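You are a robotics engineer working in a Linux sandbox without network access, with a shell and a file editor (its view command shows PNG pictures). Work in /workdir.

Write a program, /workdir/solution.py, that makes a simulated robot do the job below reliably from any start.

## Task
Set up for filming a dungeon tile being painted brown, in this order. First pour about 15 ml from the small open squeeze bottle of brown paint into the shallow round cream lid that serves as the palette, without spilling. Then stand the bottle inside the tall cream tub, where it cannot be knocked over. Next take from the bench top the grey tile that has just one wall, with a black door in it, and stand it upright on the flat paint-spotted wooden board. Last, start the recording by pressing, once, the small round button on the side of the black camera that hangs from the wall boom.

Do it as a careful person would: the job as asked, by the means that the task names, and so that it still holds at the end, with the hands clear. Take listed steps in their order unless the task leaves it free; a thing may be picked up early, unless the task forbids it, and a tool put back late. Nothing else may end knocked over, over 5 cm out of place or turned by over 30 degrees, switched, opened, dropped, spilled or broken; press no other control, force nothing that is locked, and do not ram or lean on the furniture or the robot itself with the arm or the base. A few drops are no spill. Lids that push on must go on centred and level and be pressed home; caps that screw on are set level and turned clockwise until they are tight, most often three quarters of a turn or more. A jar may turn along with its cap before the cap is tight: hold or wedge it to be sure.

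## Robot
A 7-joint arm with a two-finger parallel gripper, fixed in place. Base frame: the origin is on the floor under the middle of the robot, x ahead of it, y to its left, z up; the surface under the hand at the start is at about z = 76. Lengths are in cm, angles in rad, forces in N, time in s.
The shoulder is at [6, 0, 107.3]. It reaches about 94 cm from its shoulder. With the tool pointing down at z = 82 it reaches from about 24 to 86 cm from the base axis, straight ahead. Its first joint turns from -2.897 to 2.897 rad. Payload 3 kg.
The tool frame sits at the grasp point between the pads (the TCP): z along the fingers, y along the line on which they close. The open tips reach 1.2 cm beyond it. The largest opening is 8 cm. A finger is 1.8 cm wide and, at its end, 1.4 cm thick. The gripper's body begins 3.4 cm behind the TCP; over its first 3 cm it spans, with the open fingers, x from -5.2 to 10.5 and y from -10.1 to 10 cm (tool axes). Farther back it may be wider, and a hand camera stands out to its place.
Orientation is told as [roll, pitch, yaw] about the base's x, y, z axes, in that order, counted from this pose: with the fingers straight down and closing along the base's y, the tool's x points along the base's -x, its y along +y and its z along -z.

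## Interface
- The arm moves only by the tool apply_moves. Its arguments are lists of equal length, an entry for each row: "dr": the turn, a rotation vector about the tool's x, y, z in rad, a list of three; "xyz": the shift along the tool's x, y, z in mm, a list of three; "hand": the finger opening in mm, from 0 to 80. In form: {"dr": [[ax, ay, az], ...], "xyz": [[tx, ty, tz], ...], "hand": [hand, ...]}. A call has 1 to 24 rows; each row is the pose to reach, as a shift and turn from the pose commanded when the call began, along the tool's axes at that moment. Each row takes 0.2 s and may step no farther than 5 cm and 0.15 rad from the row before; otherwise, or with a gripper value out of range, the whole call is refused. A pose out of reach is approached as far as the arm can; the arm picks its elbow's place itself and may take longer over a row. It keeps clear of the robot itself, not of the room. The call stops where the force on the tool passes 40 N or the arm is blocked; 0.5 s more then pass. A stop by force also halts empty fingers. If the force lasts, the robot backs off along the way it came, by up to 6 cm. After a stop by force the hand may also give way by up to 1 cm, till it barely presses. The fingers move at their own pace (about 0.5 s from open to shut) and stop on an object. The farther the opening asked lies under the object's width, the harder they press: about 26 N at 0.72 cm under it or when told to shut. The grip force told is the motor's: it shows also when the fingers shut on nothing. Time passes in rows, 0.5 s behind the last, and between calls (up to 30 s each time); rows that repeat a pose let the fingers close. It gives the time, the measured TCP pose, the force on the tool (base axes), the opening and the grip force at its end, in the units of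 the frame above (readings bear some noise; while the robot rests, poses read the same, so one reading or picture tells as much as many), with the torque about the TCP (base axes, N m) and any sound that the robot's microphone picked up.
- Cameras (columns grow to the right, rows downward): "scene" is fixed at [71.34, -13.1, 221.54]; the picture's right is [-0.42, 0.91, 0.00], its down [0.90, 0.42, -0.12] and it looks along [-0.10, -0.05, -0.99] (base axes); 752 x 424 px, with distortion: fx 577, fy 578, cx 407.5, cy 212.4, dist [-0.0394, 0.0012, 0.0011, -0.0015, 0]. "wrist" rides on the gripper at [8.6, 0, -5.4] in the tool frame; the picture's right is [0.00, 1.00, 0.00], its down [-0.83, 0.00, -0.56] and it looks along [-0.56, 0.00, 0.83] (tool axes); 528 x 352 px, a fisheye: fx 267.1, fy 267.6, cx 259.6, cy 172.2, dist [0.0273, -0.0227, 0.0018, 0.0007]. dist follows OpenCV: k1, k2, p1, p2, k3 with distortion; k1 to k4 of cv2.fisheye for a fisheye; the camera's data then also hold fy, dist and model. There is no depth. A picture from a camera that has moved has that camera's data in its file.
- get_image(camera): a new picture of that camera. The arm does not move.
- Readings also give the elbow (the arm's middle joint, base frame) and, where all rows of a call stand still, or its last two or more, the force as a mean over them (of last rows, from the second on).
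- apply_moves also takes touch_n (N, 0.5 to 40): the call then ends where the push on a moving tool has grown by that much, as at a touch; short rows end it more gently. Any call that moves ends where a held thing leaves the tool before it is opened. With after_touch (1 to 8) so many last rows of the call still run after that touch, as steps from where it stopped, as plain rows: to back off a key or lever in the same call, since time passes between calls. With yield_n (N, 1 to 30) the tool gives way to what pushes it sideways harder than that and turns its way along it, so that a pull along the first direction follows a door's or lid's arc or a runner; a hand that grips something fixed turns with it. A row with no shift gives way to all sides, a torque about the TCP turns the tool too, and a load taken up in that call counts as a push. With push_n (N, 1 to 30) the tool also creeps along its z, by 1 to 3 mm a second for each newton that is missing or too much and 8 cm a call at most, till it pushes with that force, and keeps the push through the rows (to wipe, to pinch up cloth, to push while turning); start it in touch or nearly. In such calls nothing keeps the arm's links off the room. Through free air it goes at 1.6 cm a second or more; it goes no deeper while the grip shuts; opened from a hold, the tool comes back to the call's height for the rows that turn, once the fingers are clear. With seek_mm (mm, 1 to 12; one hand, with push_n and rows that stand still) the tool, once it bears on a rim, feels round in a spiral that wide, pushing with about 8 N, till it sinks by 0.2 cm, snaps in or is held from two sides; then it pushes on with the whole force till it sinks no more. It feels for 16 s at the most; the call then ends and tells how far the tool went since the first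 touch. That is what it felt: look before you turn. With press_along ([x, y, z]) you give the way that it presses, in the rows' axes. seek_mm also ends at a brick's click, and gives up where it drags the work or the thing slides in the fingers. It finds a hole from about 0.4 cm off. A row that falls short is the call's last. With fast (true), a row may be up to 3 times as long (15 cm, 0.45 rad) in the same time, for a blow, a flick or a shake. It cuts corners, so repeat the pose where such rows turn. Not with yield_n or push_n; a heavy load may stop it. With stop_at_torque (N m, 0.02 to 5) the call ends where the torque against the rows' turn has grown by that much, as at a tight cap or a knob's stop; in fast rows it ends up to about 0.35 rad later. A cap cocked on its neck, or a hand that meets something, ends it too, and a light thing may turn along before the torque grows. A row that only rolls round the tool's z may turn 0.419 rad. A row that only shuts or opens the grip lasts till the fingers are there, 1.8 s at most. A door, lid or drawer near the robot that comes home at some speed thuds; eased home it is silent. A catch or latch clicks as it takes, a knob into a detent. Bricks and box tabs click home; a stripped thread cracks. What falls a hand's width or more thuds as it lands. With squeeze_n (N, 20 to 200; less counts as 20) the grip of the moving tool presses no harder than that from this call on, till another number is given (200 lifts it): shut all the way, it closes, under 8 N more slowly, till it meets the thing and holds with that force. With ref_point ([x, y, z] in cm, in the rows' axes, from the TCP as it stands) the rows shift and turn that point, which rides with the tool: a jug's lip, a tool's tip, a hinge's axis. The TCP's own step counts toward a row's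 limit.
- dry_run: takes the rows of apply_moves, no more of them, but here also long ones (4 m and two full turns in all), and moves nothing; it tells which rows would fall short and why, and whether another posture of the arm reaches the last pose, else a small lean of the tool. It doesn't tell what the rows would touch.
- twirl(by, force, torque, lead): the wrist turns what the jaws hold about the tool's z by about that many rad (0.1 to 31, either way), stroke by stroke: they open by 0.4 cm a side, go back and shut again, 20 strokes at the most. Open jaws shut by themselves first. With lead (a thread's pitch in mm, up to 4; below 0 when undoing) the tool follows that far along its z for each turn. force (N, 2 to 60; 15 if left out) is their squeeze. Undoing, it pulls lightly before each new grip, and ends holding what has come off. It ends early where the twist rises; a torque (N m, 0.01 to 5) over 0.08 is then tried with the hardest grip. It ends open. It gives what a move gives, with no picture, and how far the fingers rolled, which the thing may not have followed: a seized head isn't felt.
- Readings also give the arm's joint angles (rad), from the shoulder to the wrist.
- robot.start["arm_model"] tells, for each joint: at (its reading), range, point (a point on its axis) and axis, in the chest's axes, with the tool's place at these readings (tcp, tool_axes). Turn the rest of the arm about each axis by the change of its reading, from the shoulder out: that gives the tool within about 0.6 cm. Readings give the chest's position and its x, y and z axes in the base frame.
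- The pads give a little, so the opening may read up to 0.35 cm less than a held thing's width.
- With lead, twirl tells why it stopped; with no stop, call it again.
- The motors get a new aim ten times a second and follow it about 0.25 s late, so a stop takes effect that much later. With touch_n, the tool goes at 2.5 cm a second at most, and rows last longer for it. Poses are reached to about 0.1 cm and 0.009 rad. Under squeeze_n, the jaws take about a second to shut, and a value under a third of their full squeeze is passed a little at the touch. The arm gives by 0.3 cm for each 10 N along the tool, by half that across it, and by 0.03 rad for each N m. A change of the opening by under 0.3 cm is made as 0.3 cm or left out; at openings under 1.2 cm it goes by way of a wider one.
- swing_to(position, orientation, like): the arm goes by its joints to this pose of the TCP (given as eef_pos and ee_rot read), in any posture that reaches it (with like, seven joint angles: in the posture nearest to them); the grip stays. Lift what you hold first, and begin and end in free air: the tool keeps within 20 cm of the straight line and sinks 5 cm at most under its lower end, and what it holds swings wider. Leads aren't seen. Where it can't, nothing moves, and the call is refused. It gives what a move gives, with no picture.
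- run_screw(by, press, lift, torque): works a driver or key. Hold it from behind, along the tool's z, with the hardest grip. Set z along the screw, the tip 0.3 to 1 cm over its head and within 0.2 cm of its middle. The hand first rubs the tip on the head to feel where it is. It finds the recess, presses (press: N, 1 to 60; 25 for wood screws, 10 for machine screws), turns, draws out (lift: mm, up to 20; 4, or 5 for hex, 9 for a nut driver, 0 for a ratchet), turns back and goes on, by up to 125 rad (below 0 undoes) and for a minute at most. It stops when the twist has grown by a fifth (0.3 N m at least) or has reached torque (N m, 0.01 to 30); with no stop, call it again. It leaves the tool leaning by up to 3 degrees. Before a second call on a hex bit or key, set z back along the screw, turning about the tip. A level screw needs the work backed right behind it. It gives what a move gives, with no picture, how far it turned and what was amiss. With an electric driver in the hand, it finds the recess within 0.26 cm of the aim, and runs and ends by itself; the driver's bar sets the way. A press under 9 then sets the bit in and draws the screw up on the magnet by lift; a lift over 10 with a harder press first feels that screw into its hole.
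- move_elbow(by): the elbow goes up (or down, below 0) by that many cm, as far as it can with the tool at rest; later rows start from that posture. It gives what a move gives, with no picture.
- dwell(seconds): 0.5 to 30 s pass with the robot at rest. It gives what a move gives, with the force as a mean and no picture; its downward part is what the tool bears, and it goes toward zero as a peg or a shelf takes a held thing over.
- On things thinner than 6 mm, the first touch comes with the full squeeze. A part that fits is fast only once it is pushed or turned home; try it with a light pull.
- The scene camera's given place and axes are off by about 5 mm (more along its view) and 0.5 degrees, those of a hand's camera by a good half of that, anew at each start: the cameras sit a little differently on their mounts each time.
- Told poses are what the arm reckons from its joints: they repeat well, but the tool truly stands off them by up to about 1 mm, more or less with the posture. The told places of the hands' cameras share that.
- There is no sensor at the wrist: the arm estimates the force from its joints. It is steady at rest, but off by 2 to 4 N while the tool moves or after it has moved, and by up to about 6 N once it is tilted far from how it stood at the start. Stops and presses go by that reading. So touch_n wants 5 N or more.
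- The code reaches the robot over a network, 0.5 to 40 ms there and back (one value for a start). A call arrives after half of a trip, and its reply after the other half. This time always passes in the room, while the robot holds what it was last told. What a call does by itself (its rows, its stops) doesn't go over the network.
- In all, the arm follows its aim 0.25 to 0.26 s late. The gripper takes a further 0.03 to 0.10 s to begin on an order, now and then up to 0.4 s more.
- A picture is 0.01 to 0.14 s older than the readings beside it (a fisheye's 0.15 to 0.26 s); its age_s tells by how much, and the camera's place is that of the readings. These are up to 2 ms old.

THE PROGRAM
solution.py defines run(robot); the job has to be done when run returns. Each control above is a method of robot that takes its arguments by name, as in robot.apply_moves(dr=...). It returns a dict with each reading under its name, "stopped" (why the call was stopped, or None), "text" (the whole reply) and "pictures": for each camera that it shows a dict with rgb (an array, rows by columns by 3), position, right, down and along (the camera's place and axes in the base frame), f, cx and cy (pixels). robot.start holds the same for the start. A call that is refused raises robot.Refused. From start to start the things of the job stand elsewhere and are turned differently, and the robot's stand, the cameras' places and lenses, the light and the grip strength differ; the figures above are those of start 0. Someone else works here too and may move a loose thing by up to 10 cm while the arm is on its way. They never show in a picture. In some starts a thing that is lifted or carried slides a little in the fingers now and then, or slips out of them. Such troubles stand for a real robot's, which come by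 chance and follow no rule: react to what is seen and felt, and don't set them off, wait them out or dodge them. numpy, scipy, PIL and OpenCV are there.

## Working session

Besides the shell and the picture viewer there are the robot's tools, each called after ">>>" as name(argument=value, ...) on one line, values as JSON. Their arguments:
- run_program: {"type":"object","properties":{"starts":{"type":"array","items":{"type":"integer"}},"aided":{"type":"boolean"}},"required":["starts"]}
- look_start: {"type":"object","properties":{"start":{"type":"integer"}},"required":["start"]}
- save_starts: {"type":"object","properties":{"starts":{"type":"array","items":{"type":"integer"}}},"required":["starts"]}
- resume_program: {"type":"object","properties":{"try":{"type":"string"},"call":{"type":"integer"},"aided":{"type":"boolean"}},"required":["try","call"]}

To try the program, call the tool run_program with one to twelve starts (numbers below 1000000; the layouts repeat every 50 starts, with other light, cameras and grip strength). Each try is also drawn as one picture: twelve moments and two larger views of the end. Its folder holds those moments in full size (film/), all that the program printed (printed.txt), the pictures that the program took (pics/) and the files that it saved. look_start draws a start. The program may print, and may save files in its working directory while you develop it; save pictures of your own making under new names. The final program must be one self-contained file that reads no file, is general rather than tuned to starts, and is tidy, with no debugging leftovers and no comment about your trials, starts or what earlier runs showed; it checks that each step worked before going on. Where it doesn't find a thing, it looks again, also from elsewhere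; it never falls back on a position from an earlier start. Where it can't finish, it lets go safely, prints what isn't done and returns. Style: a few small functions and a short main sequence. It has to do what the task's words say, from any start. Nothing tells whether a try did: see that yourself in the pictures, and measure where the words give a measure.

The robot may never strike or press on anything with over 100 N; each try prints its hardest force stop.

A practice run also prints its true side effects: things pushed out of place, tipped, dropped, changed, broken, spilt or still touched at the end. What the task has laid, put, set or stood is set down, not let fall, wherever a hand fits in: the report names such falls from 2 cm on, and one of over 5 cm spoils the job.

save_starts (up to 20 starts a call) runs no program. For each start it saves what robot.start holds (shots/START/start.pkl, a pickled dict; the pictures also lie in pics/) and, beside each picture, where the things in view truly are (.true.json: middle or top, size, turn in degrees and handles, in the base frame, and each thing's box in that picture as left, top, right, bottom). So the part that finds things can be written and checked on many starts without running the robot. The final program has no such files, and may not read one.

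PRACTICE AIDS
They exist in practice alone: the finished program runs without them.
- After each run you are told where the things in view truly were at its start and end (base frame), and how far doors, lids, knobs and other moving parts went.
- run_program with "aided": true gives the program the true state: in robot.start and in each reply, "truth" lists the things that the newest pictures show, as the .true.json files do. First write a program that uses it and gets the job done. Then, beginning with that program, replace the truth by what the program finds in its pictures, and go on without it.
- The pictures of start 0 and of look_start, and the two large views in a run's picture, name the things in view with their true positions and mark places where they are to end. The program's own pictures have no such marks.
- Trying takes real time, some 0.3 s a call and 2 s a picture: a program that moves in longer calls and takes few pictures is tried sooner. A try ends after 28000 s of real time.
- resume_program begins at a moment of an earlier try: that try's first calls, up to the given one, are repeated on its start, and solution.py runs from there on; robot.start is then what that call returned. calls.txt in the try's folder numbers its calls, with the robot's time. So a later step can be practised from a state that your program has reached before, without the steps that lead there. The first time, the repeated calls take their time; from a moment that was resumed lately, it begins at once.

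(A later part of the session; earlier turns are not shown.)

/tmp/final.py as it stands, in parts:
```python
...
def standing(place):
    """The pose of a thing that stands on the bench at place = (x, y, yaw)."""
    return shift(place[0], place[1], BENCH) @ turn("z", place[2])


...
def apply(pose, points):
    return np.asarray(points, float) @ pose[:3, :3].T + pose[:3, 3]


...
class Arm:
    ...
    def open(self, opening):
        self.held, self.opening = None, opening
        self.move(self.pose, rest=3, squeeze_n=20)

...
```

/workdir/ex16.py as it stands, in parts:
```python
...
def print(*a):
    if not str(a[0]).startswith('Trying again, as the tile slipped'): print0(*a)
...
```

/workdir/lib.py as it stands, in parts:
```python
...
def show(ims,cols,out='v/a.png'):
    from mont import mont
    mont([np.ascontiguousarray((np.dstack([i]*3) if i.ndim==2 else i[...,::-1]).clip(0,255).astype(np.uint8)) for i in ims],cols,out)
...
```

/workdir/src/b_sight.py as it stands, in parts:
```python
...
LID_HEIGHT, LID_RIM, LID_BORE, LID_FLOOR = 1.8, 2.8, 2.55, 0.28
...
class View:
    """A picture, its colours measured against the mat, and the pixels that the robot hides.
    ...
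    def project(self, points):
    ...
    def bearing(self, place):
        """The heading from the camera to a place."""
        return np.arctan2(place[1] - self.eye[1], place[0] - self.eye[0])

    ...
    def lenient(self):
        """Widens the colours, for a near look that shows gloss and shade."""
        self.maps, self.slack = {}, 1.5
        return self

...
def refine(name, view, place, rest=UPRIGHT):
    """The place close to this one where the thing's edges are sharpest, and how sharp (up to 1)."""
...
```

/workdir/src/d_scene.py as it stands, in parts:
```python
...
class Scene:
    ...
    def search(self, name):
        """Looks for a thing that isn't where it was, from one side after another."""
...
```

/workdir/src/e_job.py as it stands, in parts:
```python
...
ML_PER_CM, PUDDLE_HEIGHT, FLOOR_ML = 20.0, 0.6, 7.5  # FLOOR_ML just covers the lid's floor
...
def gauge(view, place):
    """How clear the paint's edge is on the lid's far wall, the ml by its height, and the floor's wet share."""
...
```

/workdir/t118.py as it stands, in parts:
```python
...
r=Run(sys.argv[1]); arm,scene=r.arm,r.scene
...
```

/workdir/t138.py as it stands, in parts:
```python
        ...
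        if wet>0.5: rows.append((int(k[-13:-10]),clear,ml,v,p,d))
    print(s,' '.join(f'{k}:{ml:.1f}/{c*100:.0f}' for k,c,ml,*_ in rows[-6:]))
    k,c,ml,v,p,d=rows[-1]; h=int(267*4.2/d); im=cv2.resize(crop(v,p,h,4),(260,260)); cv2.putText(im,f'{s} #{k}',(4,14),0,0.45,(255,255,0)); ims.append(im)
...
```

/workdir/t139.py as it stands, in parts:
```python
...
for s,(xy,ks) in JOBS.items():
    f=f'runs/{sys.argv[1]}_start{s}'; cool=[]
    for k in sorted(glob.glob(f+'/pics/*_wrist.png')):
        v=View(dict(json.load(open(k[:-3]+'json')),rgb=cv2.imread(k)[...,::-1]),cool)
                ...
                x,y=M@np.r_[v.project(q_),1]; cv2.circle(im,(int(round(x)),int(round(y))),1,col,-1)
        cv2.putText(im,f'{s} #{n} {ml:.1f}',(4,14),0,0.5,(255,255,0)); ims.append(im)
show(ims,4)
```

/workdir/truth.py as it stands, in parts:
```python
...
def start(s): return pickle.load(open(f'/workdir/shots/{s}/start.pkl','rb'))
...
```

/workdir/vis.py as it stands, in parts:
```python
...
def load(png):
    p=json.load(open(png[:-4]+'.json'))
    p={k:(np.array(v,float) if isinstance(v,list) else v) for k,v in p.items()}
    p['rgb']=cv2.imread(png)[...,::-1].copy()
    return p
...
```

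```bash
cd /workdir && export OMP_NUM_THREADS=1 OPENBLAS_NUM_THREADS=1 && ls runs/084_start44784 && awk '{printf "%s:%s:%s ", $1,$2,substr($4,1,2); if(NF>4) printf "[%s %s %s] ",$5,$6,$7}' runs/084_start44784/calls.txt | cut -c2300-5200; echo; sed -n 880,1036p solution.py; sed -n 1165,1180p solution.py
```

```text
calls.txt
film
film.png
pics
printed.txt
solution.py
.4:ap 190:387.1:ap 191:387.1:ge 192:392.7:sw 193:394.0:sw 194:395.3:sw 195:396.8:sw 196:398.4:sw 197:400.0:sw 198:401.5:sw 199:403.1:sw 200:404.6:sw 201:406.2:sw 202:407.4:sw 203:408.6:sw 204:409.8:sw 205:410.8:dw 206:410.8:ge 207:421.9:sw 208:423.4:sw 209:424.6:sw 210:425.6:dw 211:425.6:ge 212:437.3:sw 213:438.4:sw 214:440.0:sw 215:441.6:sw 216:443.1:sw 217:444.6:sw 218:446.0:sw 219:447.5:sw 220:449.0:sw 221:450.8:sw 222:451.8:dw 223:453.3:ap 224:456.3:ap 225:457.8:ap 226:459.3:ap 227:461.2:ap 228:462.8:ap 229:464.3:ap 230:467.6:sw 231:469.1:sw 232:470.7:sw 233:472.4:sw 234:474.0:sw 235:475.6:sw 236:476.8:sw 237:478.0:sw 238:479.0:dw 239:479.0:ge 240:481.1:ap 241:481.1:ge 242:484.4:ap 243:487.3:ap 244:487.3:ge 245:489.2:ap 246:491.6:sw 247:493.2:sw 248:494.8:sw 249:496.4:sw 250:497.4:dw 251:497.4:ge 252:499.6:ap 253:499.6:ge 254:501.4:ap 255:502.1:ap 256:503.5:ap 257:507.5:sw 258:509.1:sw 259:510.8:sw 260:512.0:sw 261:513.1:sw 262:514.1:dw 263:515.6:ap 264:518.9:ap 265:520.2:ap 266:521.7:ap 267:523.6:ap 268:525.1:ap 269:526.6:ap 270:529.9:sw 271:531.3:sw 272:532.5:sw 273:533.7:sw 274:535.2:sw 275:536.8:sw 276:538.3:sw 277:539.8:sw 278:541.3:sw 279:542.7:sw 280:543.7:dw 281:543.7:ge 282:547.2:sw 283:548.7:sw 284:550.2:sw 285:551.7:sw 286:553.2:sw 287:554.7:sw 288:556.1:sw 289:557.1:dw 290:557.1:ge 291:557.4:ge 292:560.5:sw 293:562.0:sw 294:563.5:sw 295:565.0:sw 296:566.0:dw 297:566.0:ge 298:566.4:ge 299:570.6:sw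 300:571.9:sw 301:573.0:sw 302:574.8:sw 303:576.4:sw 304:577.4:dw 305:577.4:ge 306:579.5:ap 307:579.5:ge 308:583.0:ap 309:585.9:ap 310:585.9:ge 311:587.8:ap 312:590.3:sw 313:591.9:sw 314:593.2:sw 315:594.5:sw 316:595.5:dw 317:595.6:ge 318:597.7:ap 319:597.7:ge 320:599.3:ap 321:602.5:ap 322:605.9:ap 323:607.4:ap 324:608.9:ap 325:610.8:ap 326:612.3:ap 327:612.3:ge 328:621.4:ap 329:623.5:sw 330:624.9:sw 331:625.9:dw 332:625.9:ge 333:627.9:ap 334:627.9:ge 335:631.3:ap 336:634.6:ap 337:636.3:ap 338:638.6:sw 339:640.3:ap 340:642.0:sw 341:643.0:dw 342:643.0:ge 343:643.3:ge 344:647.8:sw 345:649.2:sw 346:650.6:sw 347:651.6:dw 348:651.6:ge 349:651.9:ge 350:657.9:sw 351:659.5:sw 352:661.0:sw 353:662.5:sw 354:664.0:sw 355:665.6:sw 356:667.1:sw 357:668.1:dw 358:668.1:ge 359:668.4:ge 360:679.7:ap 361:682.0:sw 362:683.0:dw 363:683.0:ge 364:685.1:ap 365:685.1:ge 366:688.5:ap 367:691.8:ap 368:693.5:ap 369:695.7:sw 370:697.1:sw 371:698.1:dw 372:698.1:ge 373:700.4:ap 374:703.4:ap 375:704.9:ap 376:706.4:ap 377:708.3:ap 378:709.8:ap 379:709.8:ge 380:710.3:ge 381:713.1:ap 382:715.5:sw 383:717.0:sw 384:718.0:dw 385:718.0:ge 386:721.9:ap 387:721.9:ge 388:724.3:ap 389:728.7:ap 390:730.0:ap 391:731.7:ap 392:733.8:sw 393:735.3:sw 394:736.3:dw 

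        return (abs(middle[:2]) < BOARD_SIZE / 2 - margin).all()

    def gaze(self, name, distances, last=None):
        """Aims the hand camera at a thing, if it can a third of a turn on from the last heading; gives the new one."""
        target = (*self.places[name][:2], BENCH + 2)
        options = list(product(HEADINGS, (40 * DEG, 50 * DEG, 62 * DEG), distances,
                               (-0.45, 0.45) if self.arm.held else (0,)))
        costs = [abs(dip - 0.87) * 4 + distance / 3 + (0 if last is None else -4 * np.cos(heading - last - 120 * DEG))
                 for heading, dip, distance, _ in options]
        return self.go(lambda *option: [self.arm.gaze(target, *option)], options, costs, need=1.5, tries=2)[0]

    def inspect(self, name):
        """Measures a thing in a near look, if need be from a new place, and gives that view."""
        for _ in range(4):
            view = self.look()
            if self.confirm(name, view):
                return view
            self.gaze(name, (17, 21, 26))
        raise Trouble(f"the {name} doesn't stay in its place")

    def search(self, name):
        """Looks for a thing that isn't where it was, from one side after another."""
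        views, heading, middle = [], None, self.places[name]
        rests, sides, lead = (TILE_RESTS, 3, 0.85) if name == "tile" else ([UPRIGHT], 2, 1.1)
        for count, reach in enumerate((14, 16, 18, 25, 25, 45), 1):
            heading = self.gaze(name, (20 + reach / 2, 30 + reach / 2), heading)
            views += [self.unblock(self.look(camera)) for camera in ("wrist", "scene")]
            vacant = None if count == 5 else self.vacant
            if self.spot(name, views, middle, reach, lead, rests=rests, vacant=vacant) and count >= sides:
                if name != "board" and self.over_board(name, -1):
                    self.rests[name] = shift(z=BOARD_HEIGHT) @ self.rests[name]
                return
        raise Trouble(f"the {name} isn't to be found")

    def measure(self, name, view):
        """Notes a thing's place anew if a near view shows it close to the old one; tells whether it does."""
        old = self.places[name]
        place, sharpness = refine(name, self.unblock(view).lenient(), old, self.rests[name])
        least = SHARP[name] if self.rests[name][2, 2] > 0.9 else 0.22  # a lying tile shows a poorer one
        there = sharpness > least and np.linalg.norm((place - old) * (1, 1, 4)) < 1.8
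        if there:
            self.places[name] = place
        return there

    def confirm(self, name, view=None):
        """Measures a thing from where the hand is, or searches; tells whether it has stayed put."""
        there = self.measure(name, view or self.look())
        if not there:
            self.search(name)
        return there

    def watch(self, name):
        """Makes sure of a thing's place at the last moment; by its colour, if hardly an edge of it shows."""
        view = self.unblock(self.look()).lenient()
        votes, _ = view.match(SHAPES[name], self.pose(name))
        _, length, blind = view.contour(SHAPES[name], self.pose(name), OUTLINES[name])
        if not (votes >= 0 if length - blind < 100 else self.measure(name, view)):
            raise Trouble(f"the {name} has left its place")

    def passable(self, poses, but):
        """Whether the arm, as it stands and holds its load, still has room to go through these poses."""
        self.avoid(but)
        room, _ = self.arm.rate(np.array([poses]), self.arm.joints[None], limit=0.055)
        self.avoid()
        return room[0] > -0.7

    def reach(self, name, way, options, costs=0.0, **limits):
        """Goes to the head of the best way(*option) to a thing that is still there; gives that option."""
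        for _ in range(5):
            option = self.go(way, options, costs, but=name, **limits)
            if self.confirm(name) and self.passable(way(*option), name):
                return option
        raise Trouble(f"the {name} doesn't stay in its place")


# ---------------------------------------------------------------- taking and setting down

def take(scene, name, grips, costs):
    """Picks a thing up with the best of these grips: (the tool's pose in the thing's frame, the width there)."""
    arm = scene.arm

    def way(grip, _=None):
        tool = scene.pose(name) @ grip
        return [tool @ shift(z=-back) for back in (11, 8, 5, 2.5, 0)] + [shift(z=up) @ tool for up in (2.5, 5)]

    arm.open(8)
    for _ in range(4):
        grip, width = scene.reach(name, way, grips, costs)
        arm.move(way(grip)[2])
        if not scene.confirm(name):
            continue
        poses = way(grip)
        if not arm.move(poses[4], touch_n=10):
            arm.open(0)
            if abs(arm.now["finger_gap"] - width) < 0.45:
                arm.width, arm.grip = arm.now["finger_gap"], grip
                if name == "bottle":
                    arm.first_grip = arm.grip = turn("z", -np.arctan2(grip[1, 2], grip[0, 2])) @ grip
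                    arm.first_grip = arm.grip = arm.seen_grip(
                        arm.look(), np.arange(-1.2, 1.3, 0.2), (-0.15, 0.15), np.arange(-0.3, 0.4, 0.1), [0])
                arm.held = name
                arm.move(poses[-1], step=1.5)
                return
            arm.open(8)
        arm.move(poses[0])
        scene.search(name)
    raise Trouble(f"the {name} can't be gripped")


def set_down(scene, goal):
    """Lowers the held thing till it stands at the pose goal, lets go and draws the hand up."""
    arm, name = scene.arm, scene.arm.held
    above, tool = arm.pose, goal @ arm.grip
    if arm.move(shift(z=2.5) @ tool, touch_n=6):
        arm.move(above)
        raise Trouble(f"the {name} met something on its way down")
    arm.move(shift(z=-0.3) @ tool, step=0.25, touch_n=5)
    for wider in (0.6, 2.8):  # the thing settles between the fingers first
        arm.open(min(8.0, arm.width + wider))
    scene.places[name] = np.array([goal[0, 3], goal[1, 3], np.arctan2(goal[1, 0], goal[0, 0])])
    scene.rests[name] = shift(z=goal[2, 3] - BENCH)
    arm.move(shift(z=4) @ tool, step=1)
    arm.move(shift(z=4) @ tool @ shift(z=-7))


def lowering(goal, grip):
    """The tool's way down to where the held thing has the pose goal, and its way out."""
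    tool = goal @ grip
    return [shift(z=z) @ tool for z in (4, 2, 0)] + [shift(z=4) @ tool @ shift(z=-back) for back in (0, 3.5, 7)]


def free_hand(scene):
    """Looks for what has slipped out of the hand, or stands what it holds where it came from."""
    arm, name = scene.arm, scene.arm.held
    if arm.lost():
        scene.places[name][:2] = arm.pose[:2, 3]
        arm.open(8)
        scene.search(name)
    elif name:
        options = [(standing([*scene.places[name][:2], heading]), arm.grip) for heading in HEADINGS]
        set_down(scene, scene.go(lowering, options)[0])


def attempt(step, scene, *arguments, tries=4):
    """Does a step; after a trouble it begins again with the hand free."""
    for count in range(tries):
        try:
            if count:
                free_hand(scene)
            return step(scene, *arguments)
        except (Trouble, scene.arm.robot.Refused) as trouble:
            if count == tries - 1:
                raise
            print(f"Trying again, as {trouble}.")


# ---------------------------------------------------------------- the bottle
    """Stands the bottle in the tub and makes sure that the tub still stands round it."""
    attempt(stow_bottle, scene)
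    scene.inspect("tub")
    if np.linalg.norm((scene.places["tub"] - scene.places["bottle"])[:2]) > 3:
        raise Trouble("the bottle isn't in the tub")


# ---------------------------------------------------------------- the tile

def tile_grips(rest):
    """Grips from above on the top of the wall, by its faces or by its ends; and the widths there."""
    leans = [0] + [side * lean * DEG for lean in (15, 30, 38, 45, 60, 68, 76) for side in (-1, 1)]
    by_ends = shift(0.7, 0, 4.7) if abs(rest[2, 0]) > 0.5 else shift(WALL_MIDDLE, 0, 4.7)
    kinds = [(shift(WALL_MIDDLE, 0, 4.8), np.pi / 2, WALL_THICKNESS), (by_ends, 0, TILE_WIDTH)]
    grips = [(point @ leaning(heading + side, lean), width)
             for point, heading, width in kinds for side in (0, np.pi) for lean in leans]
```

```bash
cd /workdir && export OMP_NUM_THREADS=1 OPENBLAS_NUM_THREADS=1 && cat > t140.py <<'EOF'
# best near view of each final filling with 10/15/20 ml marks
from lib import *
LID=eval(sys.argv[2]); ims=[]
for s,xy in LID.items():
    f=f'runs/{sys.argv[1]}_start{s}'; cool=[]; rows=[]
    for k in sorted(glob.glob(f+'/pics/*_wrist.png')):
        v=View(dict(json.load(open(k[:-3]+'json')),rgb=cv2.imread(k)[...,::-1]),cool)
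        c=np.array([*xy,77]); d=np.linalg.norm(c-v.eye); u,w=v.project(c)
        if d>25 or not(50<u<478 and 35<w<300) or (c-v.eye)@v.axes[2]<0: continue
        p,q=refine('lid',copy(v).lenient(),np.array([*xy,0.]))
        if q<0.7 or np.linalg.norm(p[:2]-xy)>1: continue
        clear,ml,wet=gauge(v,p)
        if wet>0.5: rows.append((int(k[-13:-10]),clear,ml,v,p,d))
    print(s,' '.join(f'{k}:{ml:.1f}/{c*100:.0f}' for k,c,ml,*_ in rows[-6:]))
    n,clear,ml,v,p,d=rows[-1]
    lid=standing([*p[:2],v.bearing(p)])
    h=int(267*4.0/d); u,w=v.project(np.array([*p[:2],77.])); 
    S=340; M=np.array([[S/(2*h),0,S/2-u*S/(2*h)],[0,S/(2*h),S/2-w*S/(2*h)]])
    im=cv2.warpAffine(np.ascontiguousarray(v.rgb.astype(np.uint8)),M,(S,S),flags=cv2.INTER_CUBIC)
    a=np.linspace(-0.9,0.9,7)
    for mlv,col in ((10,(0,255,255)),(15,(0,255,0)),(20,(255,0,0))):
        P=apply(lid,np.c_[LID_BORE*np.cos(a),LID_BORE*np.sin(a),np.full(len(a),LID_FLOOR+mlv/ML_PER_CM)])
        for q_ in P:
            x,y=M@np.r_[v.project(q_),1]; cv2.circle(im,(int(round(x)),int(round(y))),1,col,-1)
    cv2.putText(im,f'{s} #{n} {ml:.1f}',(4,14),0,0.5,(255,255,0)); ims.append(im)
show(ims,4)
EOF
python3 t140.py 084 "{485989:(72.4,2.6),98248:(55.1,40.3),136509:(68.4,-5.9),353964:(49.1,54.1),221085:(5.3,-75.4),518968:(78.1,-0.2),210962:(70.7,-34.6),495151:(39.1,77.2),172073:(71.6,-5.8),499657:(66.8,4.2),439670:(44.3,23.7),44784:(57.9,45.3)}"
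```

```text
485989 110:7.8/60 117:23.6/20 131:8.0/61 145:12.3/39 150:24.8/31 157:15.8/59
98248 58:8.5/59 61:8.3/58 76:10.3/50 81:8.8/60 86:10.0/52 101:15.5/56
136509 111:4.5/26 120:10.9/37 123:14.6/30 138:18.9/31 142:16.1/56 150:7.5/30
353964 109:17.0/55
221085 106:12.1/39 148:11.9/36
518968 92:13.3/63
210962 95:8.6/54 101:6.4/54 110:8.0/62 125:11.1/38 130:8.4/32 143:15.6/48
495151 48:-8.9/10 52:-10.0/3 59:10.1/65 62:9.7/65 79:13.8/58
172073 61:8.5/50 68:7.9/63 73:7.2/66 88:9.8/58 92:9.7/59 106:14.4/63
499657 Traceback (most recent call last):
  File "/workdir/t140.py", line 15, in <module>
    n,clear,ml,v,p,d=rows[-1]
                     ~~~~^^^^
IndexError: list index out of range
```

```bash
cd /workdir && export OMP_NUM_THREADS=1 OPENBLAS_NUM_THREADS=1 && sed -i 's/if d>25 or not(50<u<478 and 35<w<300)/if d>31 or not(40<u<488 and 30<w<320)/; s/if q<0.7 or np.linalg.norm(p\[:2\]-xy)>1: continue/if q<0.6 or np.linalg.norm(p[:2]-xy)>1.6: continue/; s/n,clear,ml,v,p,d=rows\[-1\]/n,clear,ml,v,p,d=([r for r in rows[-2:] if r[1]>0.5] or rows)[-1]/' t140.py && python3 t140.py 084 "{485989:(72.4,2.6),98248:(55.1,40.3),136509:(68.4,-5.9),353964:(49.1,54.1),221085:(5.3,-75.4),518968:(78.1,-0.2),210962:(70.7,-34.6),495151:(39.1,77.2),172073:(71.6,-5.8),499657:(66.8,4.2),439670:(44.3,23.7),44784:(57.9,45.3)}"
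```

```text
485989 110:7.8/60 117:23.6/20 131:8.0/61 145:12.3/39 150:24.8/31 157:15.8/59
98248 58:8.5/59 61:8.3/58 76:10.3/50 81:8.8/60 86:10.0/52 101:15.5/56
136509 111:4.5/26 120:10.9/37 123:14.6/30 138:18.9/31 142:16.1/56 150:7.5/30
353964 97:13.7/44 109:17.0/55
221085 106:12.1/39 114:16.2/58 148:11.9/36 156:21.1/32 157:21.2/32
518968 81:7.9/43 92:13.3/63
210962 95:8.6/54 101:6.4/54 110:8.0/62 125:11.1/38 130:8.4/32 143:15.6/48
495151 48:-8.9/10 52:-10.0/3 59:10.1/65 62:9.7/65 79:13.8/58
172073 61:8.5/50 68:7.9/63 73:7.2/66 88:9.8/58 92:9.7/59 106:14.4/63
499657 57:9.3/66 61:9.4/65 76:9.5/68 80:9.6/67 94:15.6/65
439670 63:8.9/50 74:8.6/58 80:1.1/56 95:4.3/57 103:16.0/50 113:13.8/56
44784 192:8.1/49 200:23.8/24 206:8.4/46 220:22.0/41 236:13.6/43 241:21.1/37
```

View /workdir/v/a.png

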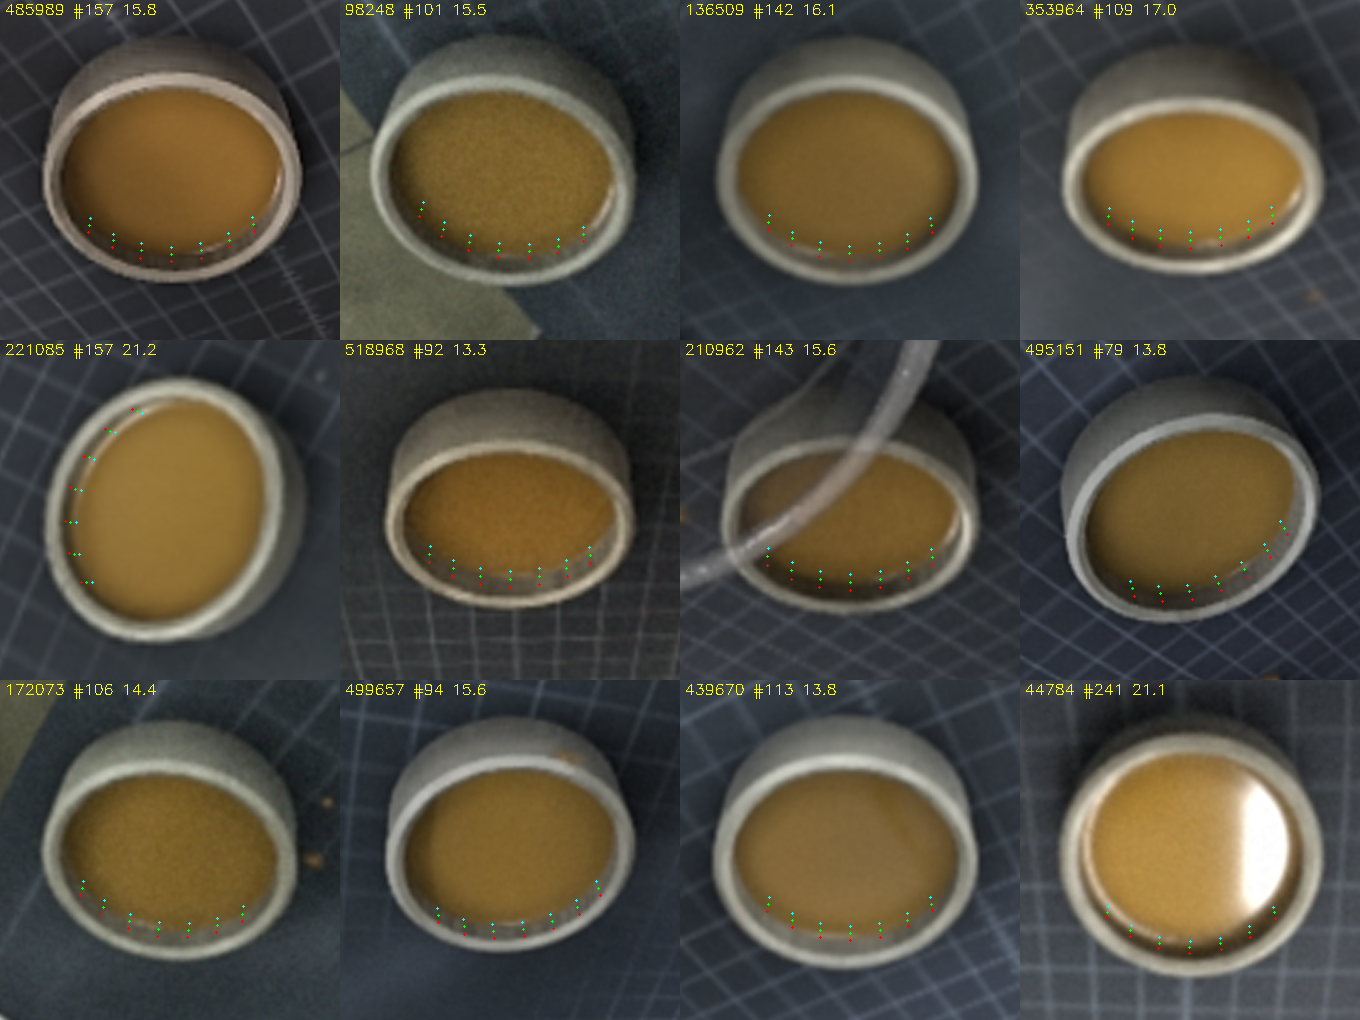

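```bash
cd /workdir && export OMP_NUM_THREADS=1 OPENBLAS_NUM_THREADS=1 && python3 - <<'EOF'
import json,glob,numpy as np
fs=sorted(glob.glob('runs/084_start44784/pics/*_wrist.json'))
print(json.load(open(fs[-1])).keys())
for f in fs:
    n=int(f[-14:-11])
    if 196<=n<=275:
        j=json.load(open(f)); r,d,a=[np.array(j[k]) for k in('right','down','along')]
        z=-0.56*d+0.83*a; x=-0.83*d-0.56*a
        tcp=np.array(j['position'])-8.6*x+5.4*z
        print(n,np.round(tcp,1),np.round(z,2),np.round(r,2),j.get('time_s',''))
EOF
sed -n 1036,1054p solution.py; grep -n "def look" -A22 solution.py | head -60
```

```text
dict_keys(['position', 'right', 'down', 'along', 'f', 'cx', 'cy', 'fy', 'dist', 'model', 'age_s'])
200 [62.  47.3 87.3] [ 0.14  0.34 -0.93] [-0.69 -0.64 -0.34] 
206 [63.  43.2 86.6] [ 0.14 -0.14 -0.98] [ 0.83 -0.52  0.2 ] 
208 [59.3 46.1 81.7] [ 0.6   0.34 -0.72] [ 0.71 -0.64  0.29] 
212 [59.3 46.  81.2] [ 0.69  0.41 -0.6 ] [ 0.67 -0.68  0.3 ] 
214 [59.3 46.  81.2] [ 0.69  0.41 -0.6 ] [ 0.67 -0.68  0.3 ] 
220 [63.1 43.4 86.5] [ 0.19 -0.07 -0.98] [ 0.83 -0.52  0.2 ] 
236 [57.7 49.1 87.7] [-0.14  0.36 -0.92] [-0.2   0.9   0.38] 
241 [61.1 47.6 87.5] [ 0.36  0.15 -0.92] [-0.78 -0.49 -0.38] 
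271 [24.1 49.6 91.2] [ 0.19 -0.7  -0.69] [0.97 0.26 0.  ] 
273 [25.7 45.6 87. ] [ 0.19 -0.7  -0.7 ] [0.97 0.26 0.  ] 
# ---------------------------------------------------------------- the bottle

ML_PER_CM, PUDDLE_HEIGHT, FLOOR_ML = 20.0, 0.6, 7.5  # FLOOR_ML just covers the lid's floor
BRIM_ML = 20.5  # a faint edge that high is the lid's own rim
ENOUGH = 12.0  # the thick paint heaps up in the middle: its edge reads this once about 14 ml are in
FIRST_TILT, ML_PER_DEGREE = 86.8, 2.3
TILT_STEPS = (0, 6.5, 9.5, 11), (4, 1.2, 1.2, 0.85)  # at these ml, so many degrees more


def hold_bottle(scene):
    """Takes the bottle just under its shoulder, anew if it has slid far in the fingers."""
    arm = scene.arm
    if arm.held and (np.array(apart(arm.grip, arm.first_grip)) > (0.6, 20 * DEG)).any():
        free_hand(scene)
    if not arm.held:
        grips = [shift(z=7.5) @ leaning(heading, lean * DEG) for lean in (46, 35) for heading in HEADINGS]
        take(scene, "bottle", list(product(grips, [2 * BOTTLE_RADIUS])), np.repeat([0, 2.5], len(HEADINGS)))


717:    def look(self, camera="wrist"):
718-        view = self.view(self.robot.get_image(camera=camera)["pictures"][camera])
719-        if camera == "wrist" and self.held == "bottle":
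720-            self.grip = self.seen_grip(view, [0], (-0.15, 0.15), np.arange(-0.4, 1.5, 0.2), np.arange(-9, 40, 3) * DEG)
721-        return view
722-
723-
724-# ---------------------------------------------------------------- the bench
725-
726-def solid(parts, per_cm=2):
727-    """Points that fill these convex parts."""
728-    share = np.linspace(0, 1, 13)[:, None, None, None]
729-    points = np.concatenate([(p[:, None] * share + p * (1 - share)).reshape(-1, 3) for p in parts])
730-    return np.unique((points * per_cm).round(), axis=0) / per_cm
731-
732-
733-THINGS = {"board": 7.5, "bottle": 1.6, "lid": 2.9, "tub": 3.7, "tile": 3.2}  # with their radii
734-SOLIDS = {name: solid([points for _, points in SHAPES[name]]) for name in THINGS}
735-SOLIDS["camera"] = solid([(CAMERA_BODY[:, None] + ball(0, 0.7)[::4]).reshape(-1, 3), ball(KNOB + (1, 0, 0), 1.9),
736-                          ball((0.2, -0.2, 24.2), 1.8), *rod((-0.5, 2, 31), BOOM[1], 2.5, 3), *rod(*BOOM[1:], 3, 2)])
737-CLEAR_CUP = solid([rings((2.8, 0), (4, 10))])  # only the dark water in it shows
738-
739-
--
779:    def look(self, camera="wrist"):
780-        view = self.arm.look(camera)
781-        if camera == "scene":
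782-            view.eye = view.eye + self.drift
783-        self.carve(view)
784-        return view
785-
786-    def avoid(self, but=None):
787-        """Tells the arm what to keep clear of."""
788-        full = self.levels + 0.1 < self.heights[..., None]
789-        full[..., 0] = False
790-        rows, columns, levels = np.nonzero(full & ~binary_erosion(full, border_value=1))
791-        points = [self.cells[rows, columns] + self.levels[levels, None] * (0, 0, 1)]
792-        points += [apply(standing(place), CLEAR_CUP) for place in self.cups]
793-        points += [apply(self.pose(name), SOLIDS[name]) for name in self.places if name not in (but, self.arm.held)]
794-        self.arm.obstacles = cKDTree(np.concatenate(points))
795-
796-    def go(self, way, options, costs=0.0, but=None, need=0.5, tries=4):
797-        """Takes the arm to the first pose of the best way(*option) and gives that option.
798-
799-        The ways themselves may come close to the thing named in but. Where it is tight, it makes do with less room."""
800-        for count, less in enumerate((-self.arm.wariness, 0, 0.5, 1)):
801-            if count == 1 and but:
--
812:    def look_round(self, name):
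813-        """Looks at a thing from two sides, as what stands round it seems higher from afar than it is."""
814-        heading = None
815-        for _ in range(2):
816-            heading = self.gaze(name, (21, 26, 32), heading)
817-            view = self.look()
818-        self.confirm(name, view)
819-
820-    def spot(self, name, views, middle, reach, lead=1.0, **options):
821-        """Notes the thing's place if the views show it near middle, that much clearer than anywhere else."""
822-        found = find(name, views, middle, reach, **options)
823-        others = [quality for quality, place, _ in found if np.linalg.norm((place - found[0][1])[:2]) > 5]
```

```bash
cd /workdir && export OMP_NUM_THREADS=1 OPENBLAS_NUM_THREADS=1 && python3 - <<'EOF'
import json,glob,numpy as np
fs=sorted(glob.glob('runs/084_start44784/pics/*.json'))
print(len(fs))
for f in fs:
    b=f.split('/')[-1]; n=int(b[:3])
    if 215<=n<=345:
        j=json.load(open(f)); r,d,a=[np.array(j[k]) for k in('right','down','along')]
        z=-0.56*d+0.83*a; x=-0.83*d-0.56*a
        tcp=np.array(j['position'])-8.6*x+5.4*z
        print(b,*( (np.round(tcp,1),np.round(z,2),np.round(r,2)) if 'wrist' in b else ()))
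EOF
grep -n "get_image" runs/084_start44784/calls.txt | awk -F'[: ]' '$2>170{printf "%s ",$2}'; echo; sed -n 250,258p runs/084_start44784/calls.txt; sed -n 796,811p solution.py
```

```text
79
220_wrist.json [63.1 43.4 86.5] [ 0.19 -0.07 -0.98] [ 0.83 -0.52  0.2 ]
236_wrist.json [57.7 49.1 87.7] [-0.14  0.36 -0.92] [-0.2   0.9   0.38]
241_wrist.json [61.1 47.6 87.5] [ 0.36  0.15 -0.92] [-0.78 -0.49 -0.38]
271_wrist.json [24.1 49.6 91.2] [ 0.19 -0.7  -0.69] [0.97 0.26 0.  ]
273_wrist.json [25.7 45.6 87. ] [ 0.19 -0.7  -0.7 ] [0.97 0.26 0.  ]
277_wrist.json [26.6 42.3 83.6] [ 0.19 -0.7  -0.69] [ 0.97  0.26 -0.  ]
284_wrist.json [31.7 80.5 94.3] [ 0.    0.73 -0.69] [-1.  0. -0.]
286_wrist.json [31.4 86.2 94.3] [ 0.01  0.75 -0.67] [-1.  0. -0.]
317_wrist.json [26.7 50.1 91.2] [ 0.   -0.72 -0.69] [ 1. -0.  0.]
326_wrist.json [19.4 38.2 94.3] [ 0.09  0.05 -1.  ] [-0.5   0.87 -0.  ]
327_scene.json
333_wrist.json [30.9 30.2 93.2] [-0.13  0.24 -0.96] [-0.87 -0.5  -0.  ]
334_scene.json
341_wrist.json [21.  47.2 91.2] [ 0.36 -0.62 -0.7 ] [0.87 0.5  0.  ]
343_wrist.json [23.4 43.7 87. ] [ 0.36 -0.63 -0.69] [ 0.87  0.5  -0.  ]
173 179 181 184 186 191 206 211 239 241 244 251 253 281 290 291 297 298 305 307 310 317 319 327 332 334 342 343 348 349 358 359 363 365 372 379 380 385 387 
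250 497.4 s dwell
251 497.4 s get_image
252 499.6 s apply_moves
253 499.6 s get_image
254 501.4 s apply_moves
255 502.1 s apply_moves
256 503.5 s apply_moves
257 507.5 s swing_to
258 509.1 s swing_to
    def go(self, way, options, costs=0.0, but=None, need=0.5, tries=4):
        """Takes the arm to the first pose of the best way(*option) and gives that option.

        The ways themselves may come close to the thing named in but. Where it is tight, it makes do with less room."""
        for count, less in enumerate((-self.arm.wariness, 0, 0.5, 1)):
            if count == 1 and but:
                self.look_round(but)
            self.avoid(but)
            ways = [way(*option) for option in options]
            ranked = self.arm.plan(ways, costs, need - less, 3 * tries if count else tries)
            self.avoid()
            for number, joints in ranked[:8]:
                if self.arm.travel(joints, 3 - count / 2):
                    return options[number]
        raise Trouble("no clear way for the arm")
```

```bash
cd /workdir && cat mk.sh; cat mkfinal.py | head -40; cat > solution.py <<'EOF'
def run(robot):
    print(robot.start["text"])
EOF
grep -n "def rate" -A32 final_v2.py; grep -n "def plan" -A32 final_v2.py; grep -n "^LIMITS\|self.limits\|self.low\|self.high" final_v2.py
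```

```text
cat src/[a-z]_*.py $1 > solution.py; python3 -m py_compile solution.py; wc -l solution.py
import re,glob,ast,sys
src=''.join(open(f).read() for f in sorted(glob.glob('/workdir/src/[a-z]_*.py')) if 'a_note' not in f)
out=[]
for l in src.split('\n'):
    s=l.strip()
    if re.match(r'(note|brief)\(',s) or re.match(r'if .*: brief\(',s) or 'last_plan' in s: continue
    out.append(l)
t='\n'.join(out); t=re.sub(r'\n{4,}','\n\n\n',t)
t=re.sub(r'\n+(# -{20,} .*)\n',r'\n\n\n\1\n',t)
t=t.rstrip()+'\n'
tree=ast.parse(t)
open(sys.argv[1],'w').write(t)
print(len(t.split('\n')),'lines')
for i,l in enumerate(t.split('\n'),1):
    if len(l)>120: print('long',i,len(l),l.strip()[:60])
names=[n.id for n in ast.walk(tree) if isinstance(n,ast.Name) and isinstance(n.ctx,ast.Load)]+[n.attr for n in ast.walk(tree) if isinstance(n,ast.Attribute) and isinstance(n.ctx,ast.Load)]
for n in ast.walk(tree):
    if isinstance(n,ast.Name) and isinstance(n.ctx,ast.Store) and n.id not in names and n.id!='_': print('unused',n.id,n.lineno)
    if isinstance(n,ast.Attribute) and isinstance(n.ctx,ast.Store) and n.attr not in names: print('unused attr',n.attr,n.lineno)
    if isinstance(n,ast.FunctionDef):
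        if n.name not in names and n.name not in('run','__init__'): print('unused def',n.name)
        loads={x.id for x in ast.walk(n) if isinstance(x,ast.Name) and isinstance(x.ctx,ast.Load)}
        for x in ast.walk(n):
            if isinstance(x,ast.Name) and isinstance(x.ctx,ast.Store) and x.id not in loads and x.id!='_': print('unused local',x.id,x.lineno)
            if isinstance(x,ast.ExceptHandler) and x.name and x.name not in loads: print('unused exc',x.lineno)
            if isinstance(x,ast.arg) and x.arg not in loads and x.arg!='self': print('unused arg',x.arg,x.lineno)
    if isinstance(n,ast.alias) and (n.asname or n.name) not in names: print('unused import',n.name)
527:    def rate(self, ways, joints, limit=0.08):
528-        """Follows ways of poses from these postures, limit short of the joints' ends; gives room and strain."""
529-        room, strain = np.full(len(ways), 3.0), np.zeros(len(ways))
530-        joints, alive = joints.copy(), np.arange(len(ways))
531-        for step in range(ways.shape[1]):
532-            new, there = self.solve(ways[alive, step], joints[alive], 5)
533-            there &= abs(new - joints[alive]).max(1) < 0.7
534-            joints[alive] = new
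535-            slack = np.minimum(new - self.low, self.high - new).min(1)
536-            slack = np.minimum(slack, new[:, 3] - 0.45)
537-            strain[alive] = np.maximum(strain[alive], np.maximum(0, 0.3 - slack) * 10)
538-            room[alive] = np.where(there & (slack > limit), np.minimum(room[alive], self.clearance(new)), -99)
539-            alive = alive[room[alive] > -1]
540-            if not len(alive):
541-                break
542-        return room, strain
543-
544-    def plan(self, ways, costs=0.0, need=0.5, tries=4):
545-        """Ranks ways (lists of poses) by room, ease and cost; gives (number, first posture)s."""
546-        ways = np.array(ways)
547-        number = np.tile(np.arange(len(ways)), tries)
548-        seeds = np.tile(REST, (len(number), 1))
549-        seeds[:, 0] = np.arctan2(ways[number, 0, 1, 3], ways[number, 0, 0, 3])
550-        seeds += RANDOM.normal(size=seeds.shape) * [0.3, 0.3, 0.4, 0.3, 0.8, 0.5, 1.3]
551-        seeds[:len(ways)] = self.joints
552-        joints, there = self.solve(ways[number, 0], seeds, 25)
553-        number, joints = number[there], joints[there]
554-        if not len(number):
555-            return []
556-        room, strain = self.rate(ways[number], joints)
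557-        cost = ((costs + np.zeros(len(ways)))[number] - room + 2 * np.maximum(1.2 - room, 0) + strain
558-                + 0.3 * abs(joints[:, 2]) + 0.25 * np.linalg.norm(joints - self.joints, axis=1))
559-        return [(number[k], joints[k]) for k in np.argsort(cost) if room[k] >= need]
544:    def plan(self, ways, costs=0.0, need=0.5, tries=4):
545-        """Ranks ways (lists of poses) by room, ease and cost; gives (number, first posture)s."""
546-        ways = np.array(ways)
547-        number = np.tile(np.arange(len(ways)), tries)
548-        seeds = np.tile(REST, (len(number), 1))
549-        seeds[:, 0] = np.arctan2(ways[number, 0, 1, 3], ways[number, 0, 0, 3])
550-        seeds += RANDOM.normal(size=seeds.shape) * [0.3, 0.3, 0.4, 0.3, 0.8, 0.5, 1.3]
551-        seeds[:len(ways)] = self.joints
552-        joints, there = self.solve(ways[number, 0], seeds, 25)
553-        number, joints = number[there], joints[there]
554-        if not len(number):
555-            return []
556-        room, strain = self.rate(ways[number], joints)
557-        cost = ((costs + np.zeros(len(ways)))[number] - room + 2 * np.maximum(1.2 - room, 0) + strain
558-                + 0.3 * abs(joints[:, 2]) + 0.25 * np.linalg.norm(joints - self.joints, axis=1))
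559-        return [(number[k], joints[k]) for k in np.argsort(cost) if room[k] >= need]
560-
561-    def lean(self, joints):
562-        """How far from upright the held thing is in these postures."""
563-        grip = self.grip[2, :3] if self.held else np.zeros(3)
564-        return np.arccos(np.clip(self.forward(joints)[:, 2, :3] @ grip, -1, 1))
565-
566-    def waypoints(self, goal, count=1500):
567-        """Postures round the direct way to goal; half of them draw the tool in and up, but don't tip it."""
568-        direct = np.linspace(self.joints, goal, count)
569-        spread = np.array([0.5, 0.4, 0.4, 0.4, 0.6, 0.5, 0.8]) * RANDOM.uniform(0.15, 1, (count, 1))
570-        nodes = np.clip(direct + RANDOM.normal(size=direct.shape) * spread, self.low + 0.1, self.high - 0.1)
571-        poses = between(self.pose, self.forward(goal)[0], count)
572-        poses[:, :3, 3] = self.forward(nodes)[:, :3, 3] * RANDOM.uniform((0.3, 0.3, 1), 1, (count, 3))
573-        poses[:, 2, 3] = RANDOM.uniform(BENCH + 12, BENCH + 45, count)
574-        nodes[::2] = self.solve(poses[::2], nodes[::2], 10)[0]
575-        return RANDOM.permutation(nodes)
576-
442:        self.low, self.high = np.array(model["range"]).T
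501:            joints = np.clip(joints + step, self.low + 0.05, self.high - 0.05)
535:            slack = np.minimum(new - self.low, self.high - new).min(1)
570:        nodes = np.clip(direct + RANDOM.normal(size=direct.shape) * spread, self.low + 0.1, self.high - 0.1)
```

>>> resume_program(try="084_start44784", call=255)

```text
start 44784: the program ran to its end; ended at 502 s after 0 calls; force stops 0; side effects: earth stone is still touched; picture: runs/085_start44784/film.png
truly, at the start (base frame, cm): earth stone paint bottle middle [25.8, 42.1, 81.1], turned 85.0 degrees; palette lid middle [57.9, 45.3, 76.9], turned -19.0 degrees; cream mixing tub middle [31.5, 86.9, 80.0], turned 46.0 degrees; single doorway tile middle [5.8, 75.2, 78.9], turned 28.0 degrees; drying board middle [7.8, 50.2, 76.3], turned 165.0 degrees; overhead camera record key middle [33.5, 46.1, 103.5], slid to -0.0 (shut 0.0, open 0.2); overhead camera middle [34.4, 42.9, 102.7], turned to -35.0 degrees (shut -35.0, open 35.0)
truly, at the end (base frame, cm): earth stone paint bottle middle [31.4, 86.1, 91.6], turned -20.0 degrees; palette lid middle [57.9, 45.3, 76.9], turned -19.0 degrees; cream mixing tub middle [31.5, 86.9, 80.0], turned 46.0 degrees; single doorway tile middle [5.8, 75.2, 78.9], turned 28.0 degrees; drying board middle [7.8, 50.2, 76.3], turned 165.0 degrees; blue acrylic bottle cap middle [38.1, 98.0, 96.5], turned -62.0 degrees; blue acrylic bottle middle [38.1, 98.0, 85.8], turned -62.0 degrees; gold paint bottle middle [57.5, 89.8, 86.4], turned -9.0 degrees; clear wrapping film middle [44.1, 104.9, 76.1], its own corners [[30.3, 113.0, 76.0], [52.1, 91.2, 76.0], [57.9, 96.9, 76.0], [36.1, 118.7, 76.1]], 100% lying open; crumpled white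 wrapper middle [53.6, 96.2, 76.7], its own corners [[49.0, 95.7, 76.0], [53.7, 91.6, 76.0], [58.4, 97.0, 76.6], [53.5, 100.9, 76.2]], 72% lying open; clear drip cup middle [57.2, 91.1, 81.0], turned -45.0 degrees; gold paint bottle cap middle [57.2, 90.9, 78.1], turned -9.0 degrees; pack of paper plates middle [46.8, 112.5, 82.3], turned -45.0 degrees; black ink pot lid middle [8.1, 107.1, 79.9], turned -45.0 degrees; near unit first drawer middle [51.0, 114.7, 92.7], slid to 0.0 (shut 0.0, open 11.0); near unit second drawer middle [51.0, 114.7, 97.6], slid to 0.0 (shut 0.0, open 11.0)
truly, parts that move: overhead camera record key slides from 0 (shut) to 2 (open) mm: -0 at the start, -0 to -0 on the way, -0 at the end; overhead camera turns from -35 (shut) to 35 (open) degrees: -35 at the start, -35 to -35 on the way, -35 at the end; wing unit fourth drawer slides from 0 (shut) to 110 (open) mm: 0 at the start, 0 to 0 on the way, 0 at the end; wing unit third drawer slides from 0 (shut) to 110 (open) mm: 0 at the start, 0 to 0 on the way, 0 at the end; camera boom turns from -12 (shut) to 75 (open) degrees: -12 at the start, -12 to -12 on the way, -12 at the end; near unit first drawer slides from 0 (shut) to 110 (open) mm: 0 at the start, 0 to 0 on the way, 0 at the end; near unit second drawer slides from 0 (shut) to 110 (open) mm: 0 at the start, 0 to 0 on the way, 0 at the end
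time_s: 502.1
eef_pos: [31.33, 86.56, 93.94]
ee_rot: [-0.002, -0.575, 1.575]
force: [-0.9, -0.2, -0.3]
moment: [0.03, -0.35, -0.13]
finger_gap: 3.02
gripper_force: 16.2
joint angles: [1.265, 1.337, -0.009, 0.435, 0.234, 0.829, -0.417]
elbow: [15.91, 31.12, 106.61]
out of reach, approached as far as the arm can: row 1 (row 1: the arm is stretched; short by 1.7 cm and 0.035 rad)
joints allow a turn about the tool's z of: [2.443, -3.316]
chest position: [0.01, -0.0, 107.29]
chest axes: [[1.0, 0.0, 0.0], [0.0, 1.0, 0.0], [0.0, 0.0, 1.0]]
```

```bash
cd /workdir && cp final_v2.py solution.py && cmp solution.py final_v2.py && echo restored
```

```text
restored
```

```bash
cd /workdir && sed -n 1180,1212p solution.py; grep -n "def set_down" -A18 src/*.py; grep -n "def move" -A20 src/c_arm.py; cat ed.py; python3 mkfinal.py /tmp/chk.py && cmp /tmp/chk.py final_v2.py && echo src_matches_final; grep -n "def apart" -A5 solution.py
```

```text
             for point, heading, width in kinds for side in (0, np.pi) for lean in leans]
    return [(grip, width) for grip, width in grips if (rest @ grip)[2, 2] < -0.45]


def move_tile(scene):
    arm = scene.arm

    def goal(heading):
        return scene.pose("board") @ turn("z", heading) @ shift(z=BOARD_HEIGHT)

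    def way(heading, grip):
        return lowering(goal(heading), grip)

    grips = tile_grips(scene.rests["tile"])
    scene.avoid("board")
    choices = np.array([len(arm.plan([way(heading, grip) for heading in HEADINGS], need=0)) for grip, _ in grips])
    costs = np.array([1.5 * np.arccos(-grip[2, 2]) + 0.5 * width for grip, width in grips]) + 3 * (choices < 6)
    useful = np.flatnonzero(choices >= min(1, choices.max()))
    take(scene, "tile", [grips[k] for k in useful], costs[useful])
    heading, _ = scene.reach("board", way, list(product(HEADINGS, [arm.grip])))
    set_down(scene, goal(heading))
    scene.inspect("tile")
    scene.inspect("board")
    if scene.rests["tile"][2, 2] < 0.9 or not scene.over_board("tile", 3):
        raise Trouble("the tile doesn't stand on the board")


# ---------------------------------------------------------------- the button

def brightest(views, poses, middle, bright, dark, costs=0.0):
    """The one of these poses of the camera at which a circle about middle is brighter than others."""
    total = 0
    for view in views:
src/e_job.py:38:def set_down(scene, goal):
src/e_job.py-39-    """Lowers the held thing till it stands at the pose goal, lets go and draws the hand up."""
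src/e_job.py-40-    arm, name = scene.arm, scene.arm.held
src/e_job.py-41-    above, tool = arm.pose, goal @ arm.grip
src/e_job.py-42-    if arm.move(shift(z=2.5) @ tool, touch_n=6):
src/e_job.py-43-        arm.move(above)
src/e_job.py-44-        raise Trouble(f"the {name} met something on its way down")
src/e_job.py-45-    arm.move(shift(z=-0.3) @ tool, step=0.25, touch_n=5)
src/e_job.py-46-    note("down", arm.now["stopped"], (arm.pose - tool)[:3, 3].round(2), arm.now["force"])
src/e_job.py-47-    for wider in (0.6, 2.8):  # the thing settles between the fingers first
src/e_job.py-48-        arm.open(min(8.0, arm.width + wider))
src/e_job.py-49-    scene.places[name] = np.array([goal[0, 3], goal[1, 3], np.arctan2(goal[1, 0], goal[0, 0])])
src/e_job.py-50-    scene.rests[name] = shift(z=goal[2, 3] - BENCH)
src/e_job.py-51-    arm.move(shift(z=4) @ tool, step=1)
src/e_job.py-52-    arm.move(shift(z=4) @ tool @ shift(z=-7))
src/e_job.py-53-
src/e_job.py-54-
src/e_job.py-55-def lowering(goal, grip):
src/e_job.py-56-    """The tool's way down to where the held thing has the pose goal, and its way out."""
244:    def move(self, *goals, step=2.5, swivel=0.1, rest=2, **options):
245-        """Moves the tool straight through these poses; with touch_n, tells whether it was stopped."""
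246-        rows = [self.pose]
247-        for goal in goals:
248-            distance, angle = apart(rows[-1], goal)
249-            rows += list(between(rows[-1], goal, int(max(distance / step, angle / swivel)) + 1))
250-        rows = rows[1:] + rows[-1:] * rest
251-        for k in range(0, len(rows), 24):
252-            steps = np.linalg.inv(self.pose) @ rows[k:k + 24]
253-            self.now = self.robot.apply_moves(
254-                dr=Rotation.from_matrix(steps[:, :3, :3]).as_rotvec().tolist(),
255-                xyz=(steps[:, :3, 3] * 10).tolist(), hand=[self.opening * 10] * len(steps), **options)
256-            self.check("touch_n" in options)
257-            if self.now["stopped"]:
258-                break
259-        return bool(self.now["stopped"])
260-
261-    def open(self, opening):
262-        self.held, self.opening = None, opening
263-        self.move(self.pose, rest=3, squeeze_n=20)
264-
def sub(f,a,b):
    f='/workdir/src/'+f; s=open(f).read(); assert s.count(a)==1,(f,a,s.count(a)); open(f,'w').write(s.replace(a,b))
def cut(f,a,b,new):
    f='/workdir/src/'+f; s=open(f).read(); i=s.index(a); j=s.index(b,i) if b else len(s); open(f,'w').write(s[:i]+new+s[j:])
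1332 lines
unused arg _ 961
unused arg _ 961
src_matches_final
67:def apart(a, b):
68-    """Distance and angle between two poses."""
69-    cos = (np.trace(a[:3, :3].T @ b[:3, :3]) - 1) / 2
70-    return np.linalg.norm(a[:3, 3] - b[:3, 3]), np.arccos(np.clip(cos, -1, 1))
71-
72-
```

```bash
cd /workdir && python3 - <<'EOF'
import glob,re,numpy as np
rows=[]
for f in sorted(glob.glob('runs/0[67]*_start*/printed.txt')+glob.glob('runs/08*_start*/printed.txt')+glob.glob('runs/0[678]*_start*/*.log')+glob.glob('runs/0[678]*_start*/log*.txt')):
    for l in open(f):
        m=re.search(r'down (.*?) \[([-\d. e]+)\] \[',l)
        if m: rows.append((f.split('/')[1],m.group(1)[:20],np.array(m.group(2).split(),float)))
print(len(rows))
for kind in set(r[1] for r in rows):
    R=[r for r in rows if r[1]==kind]; d=np.array([np.linalg.norm(r[2]) for r in R])
    print(kind,len(R),np.percentile(d,[0,50,90,99,100]).round(2),[(R[k][0],R[k][2]) for k in np.argsort(-d)[:4]])
EOF
ls runs/081_* -d | head -3; ls $(ls -d runs/081_* | head -1)
```

```text
3
stopped in row 13: t 2 [0.04 0.04 0.05 0.05 0.05] [('067_start531', array([-0.03, -0.03, -0.02])), ('068_start532', array([ 0.04, -0.01, -0.01]))]
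None 1 [0.24 0.24 0.24 0.24 0.24] [('069_start423', array([ 0.02, -0.03, -0.24]))]
runs/081_start141
runs/081_start143
runs/081_start148
calls.txt
film
film.png
log.pkl
notes.txt
pics
printed.txt
solution.py
```

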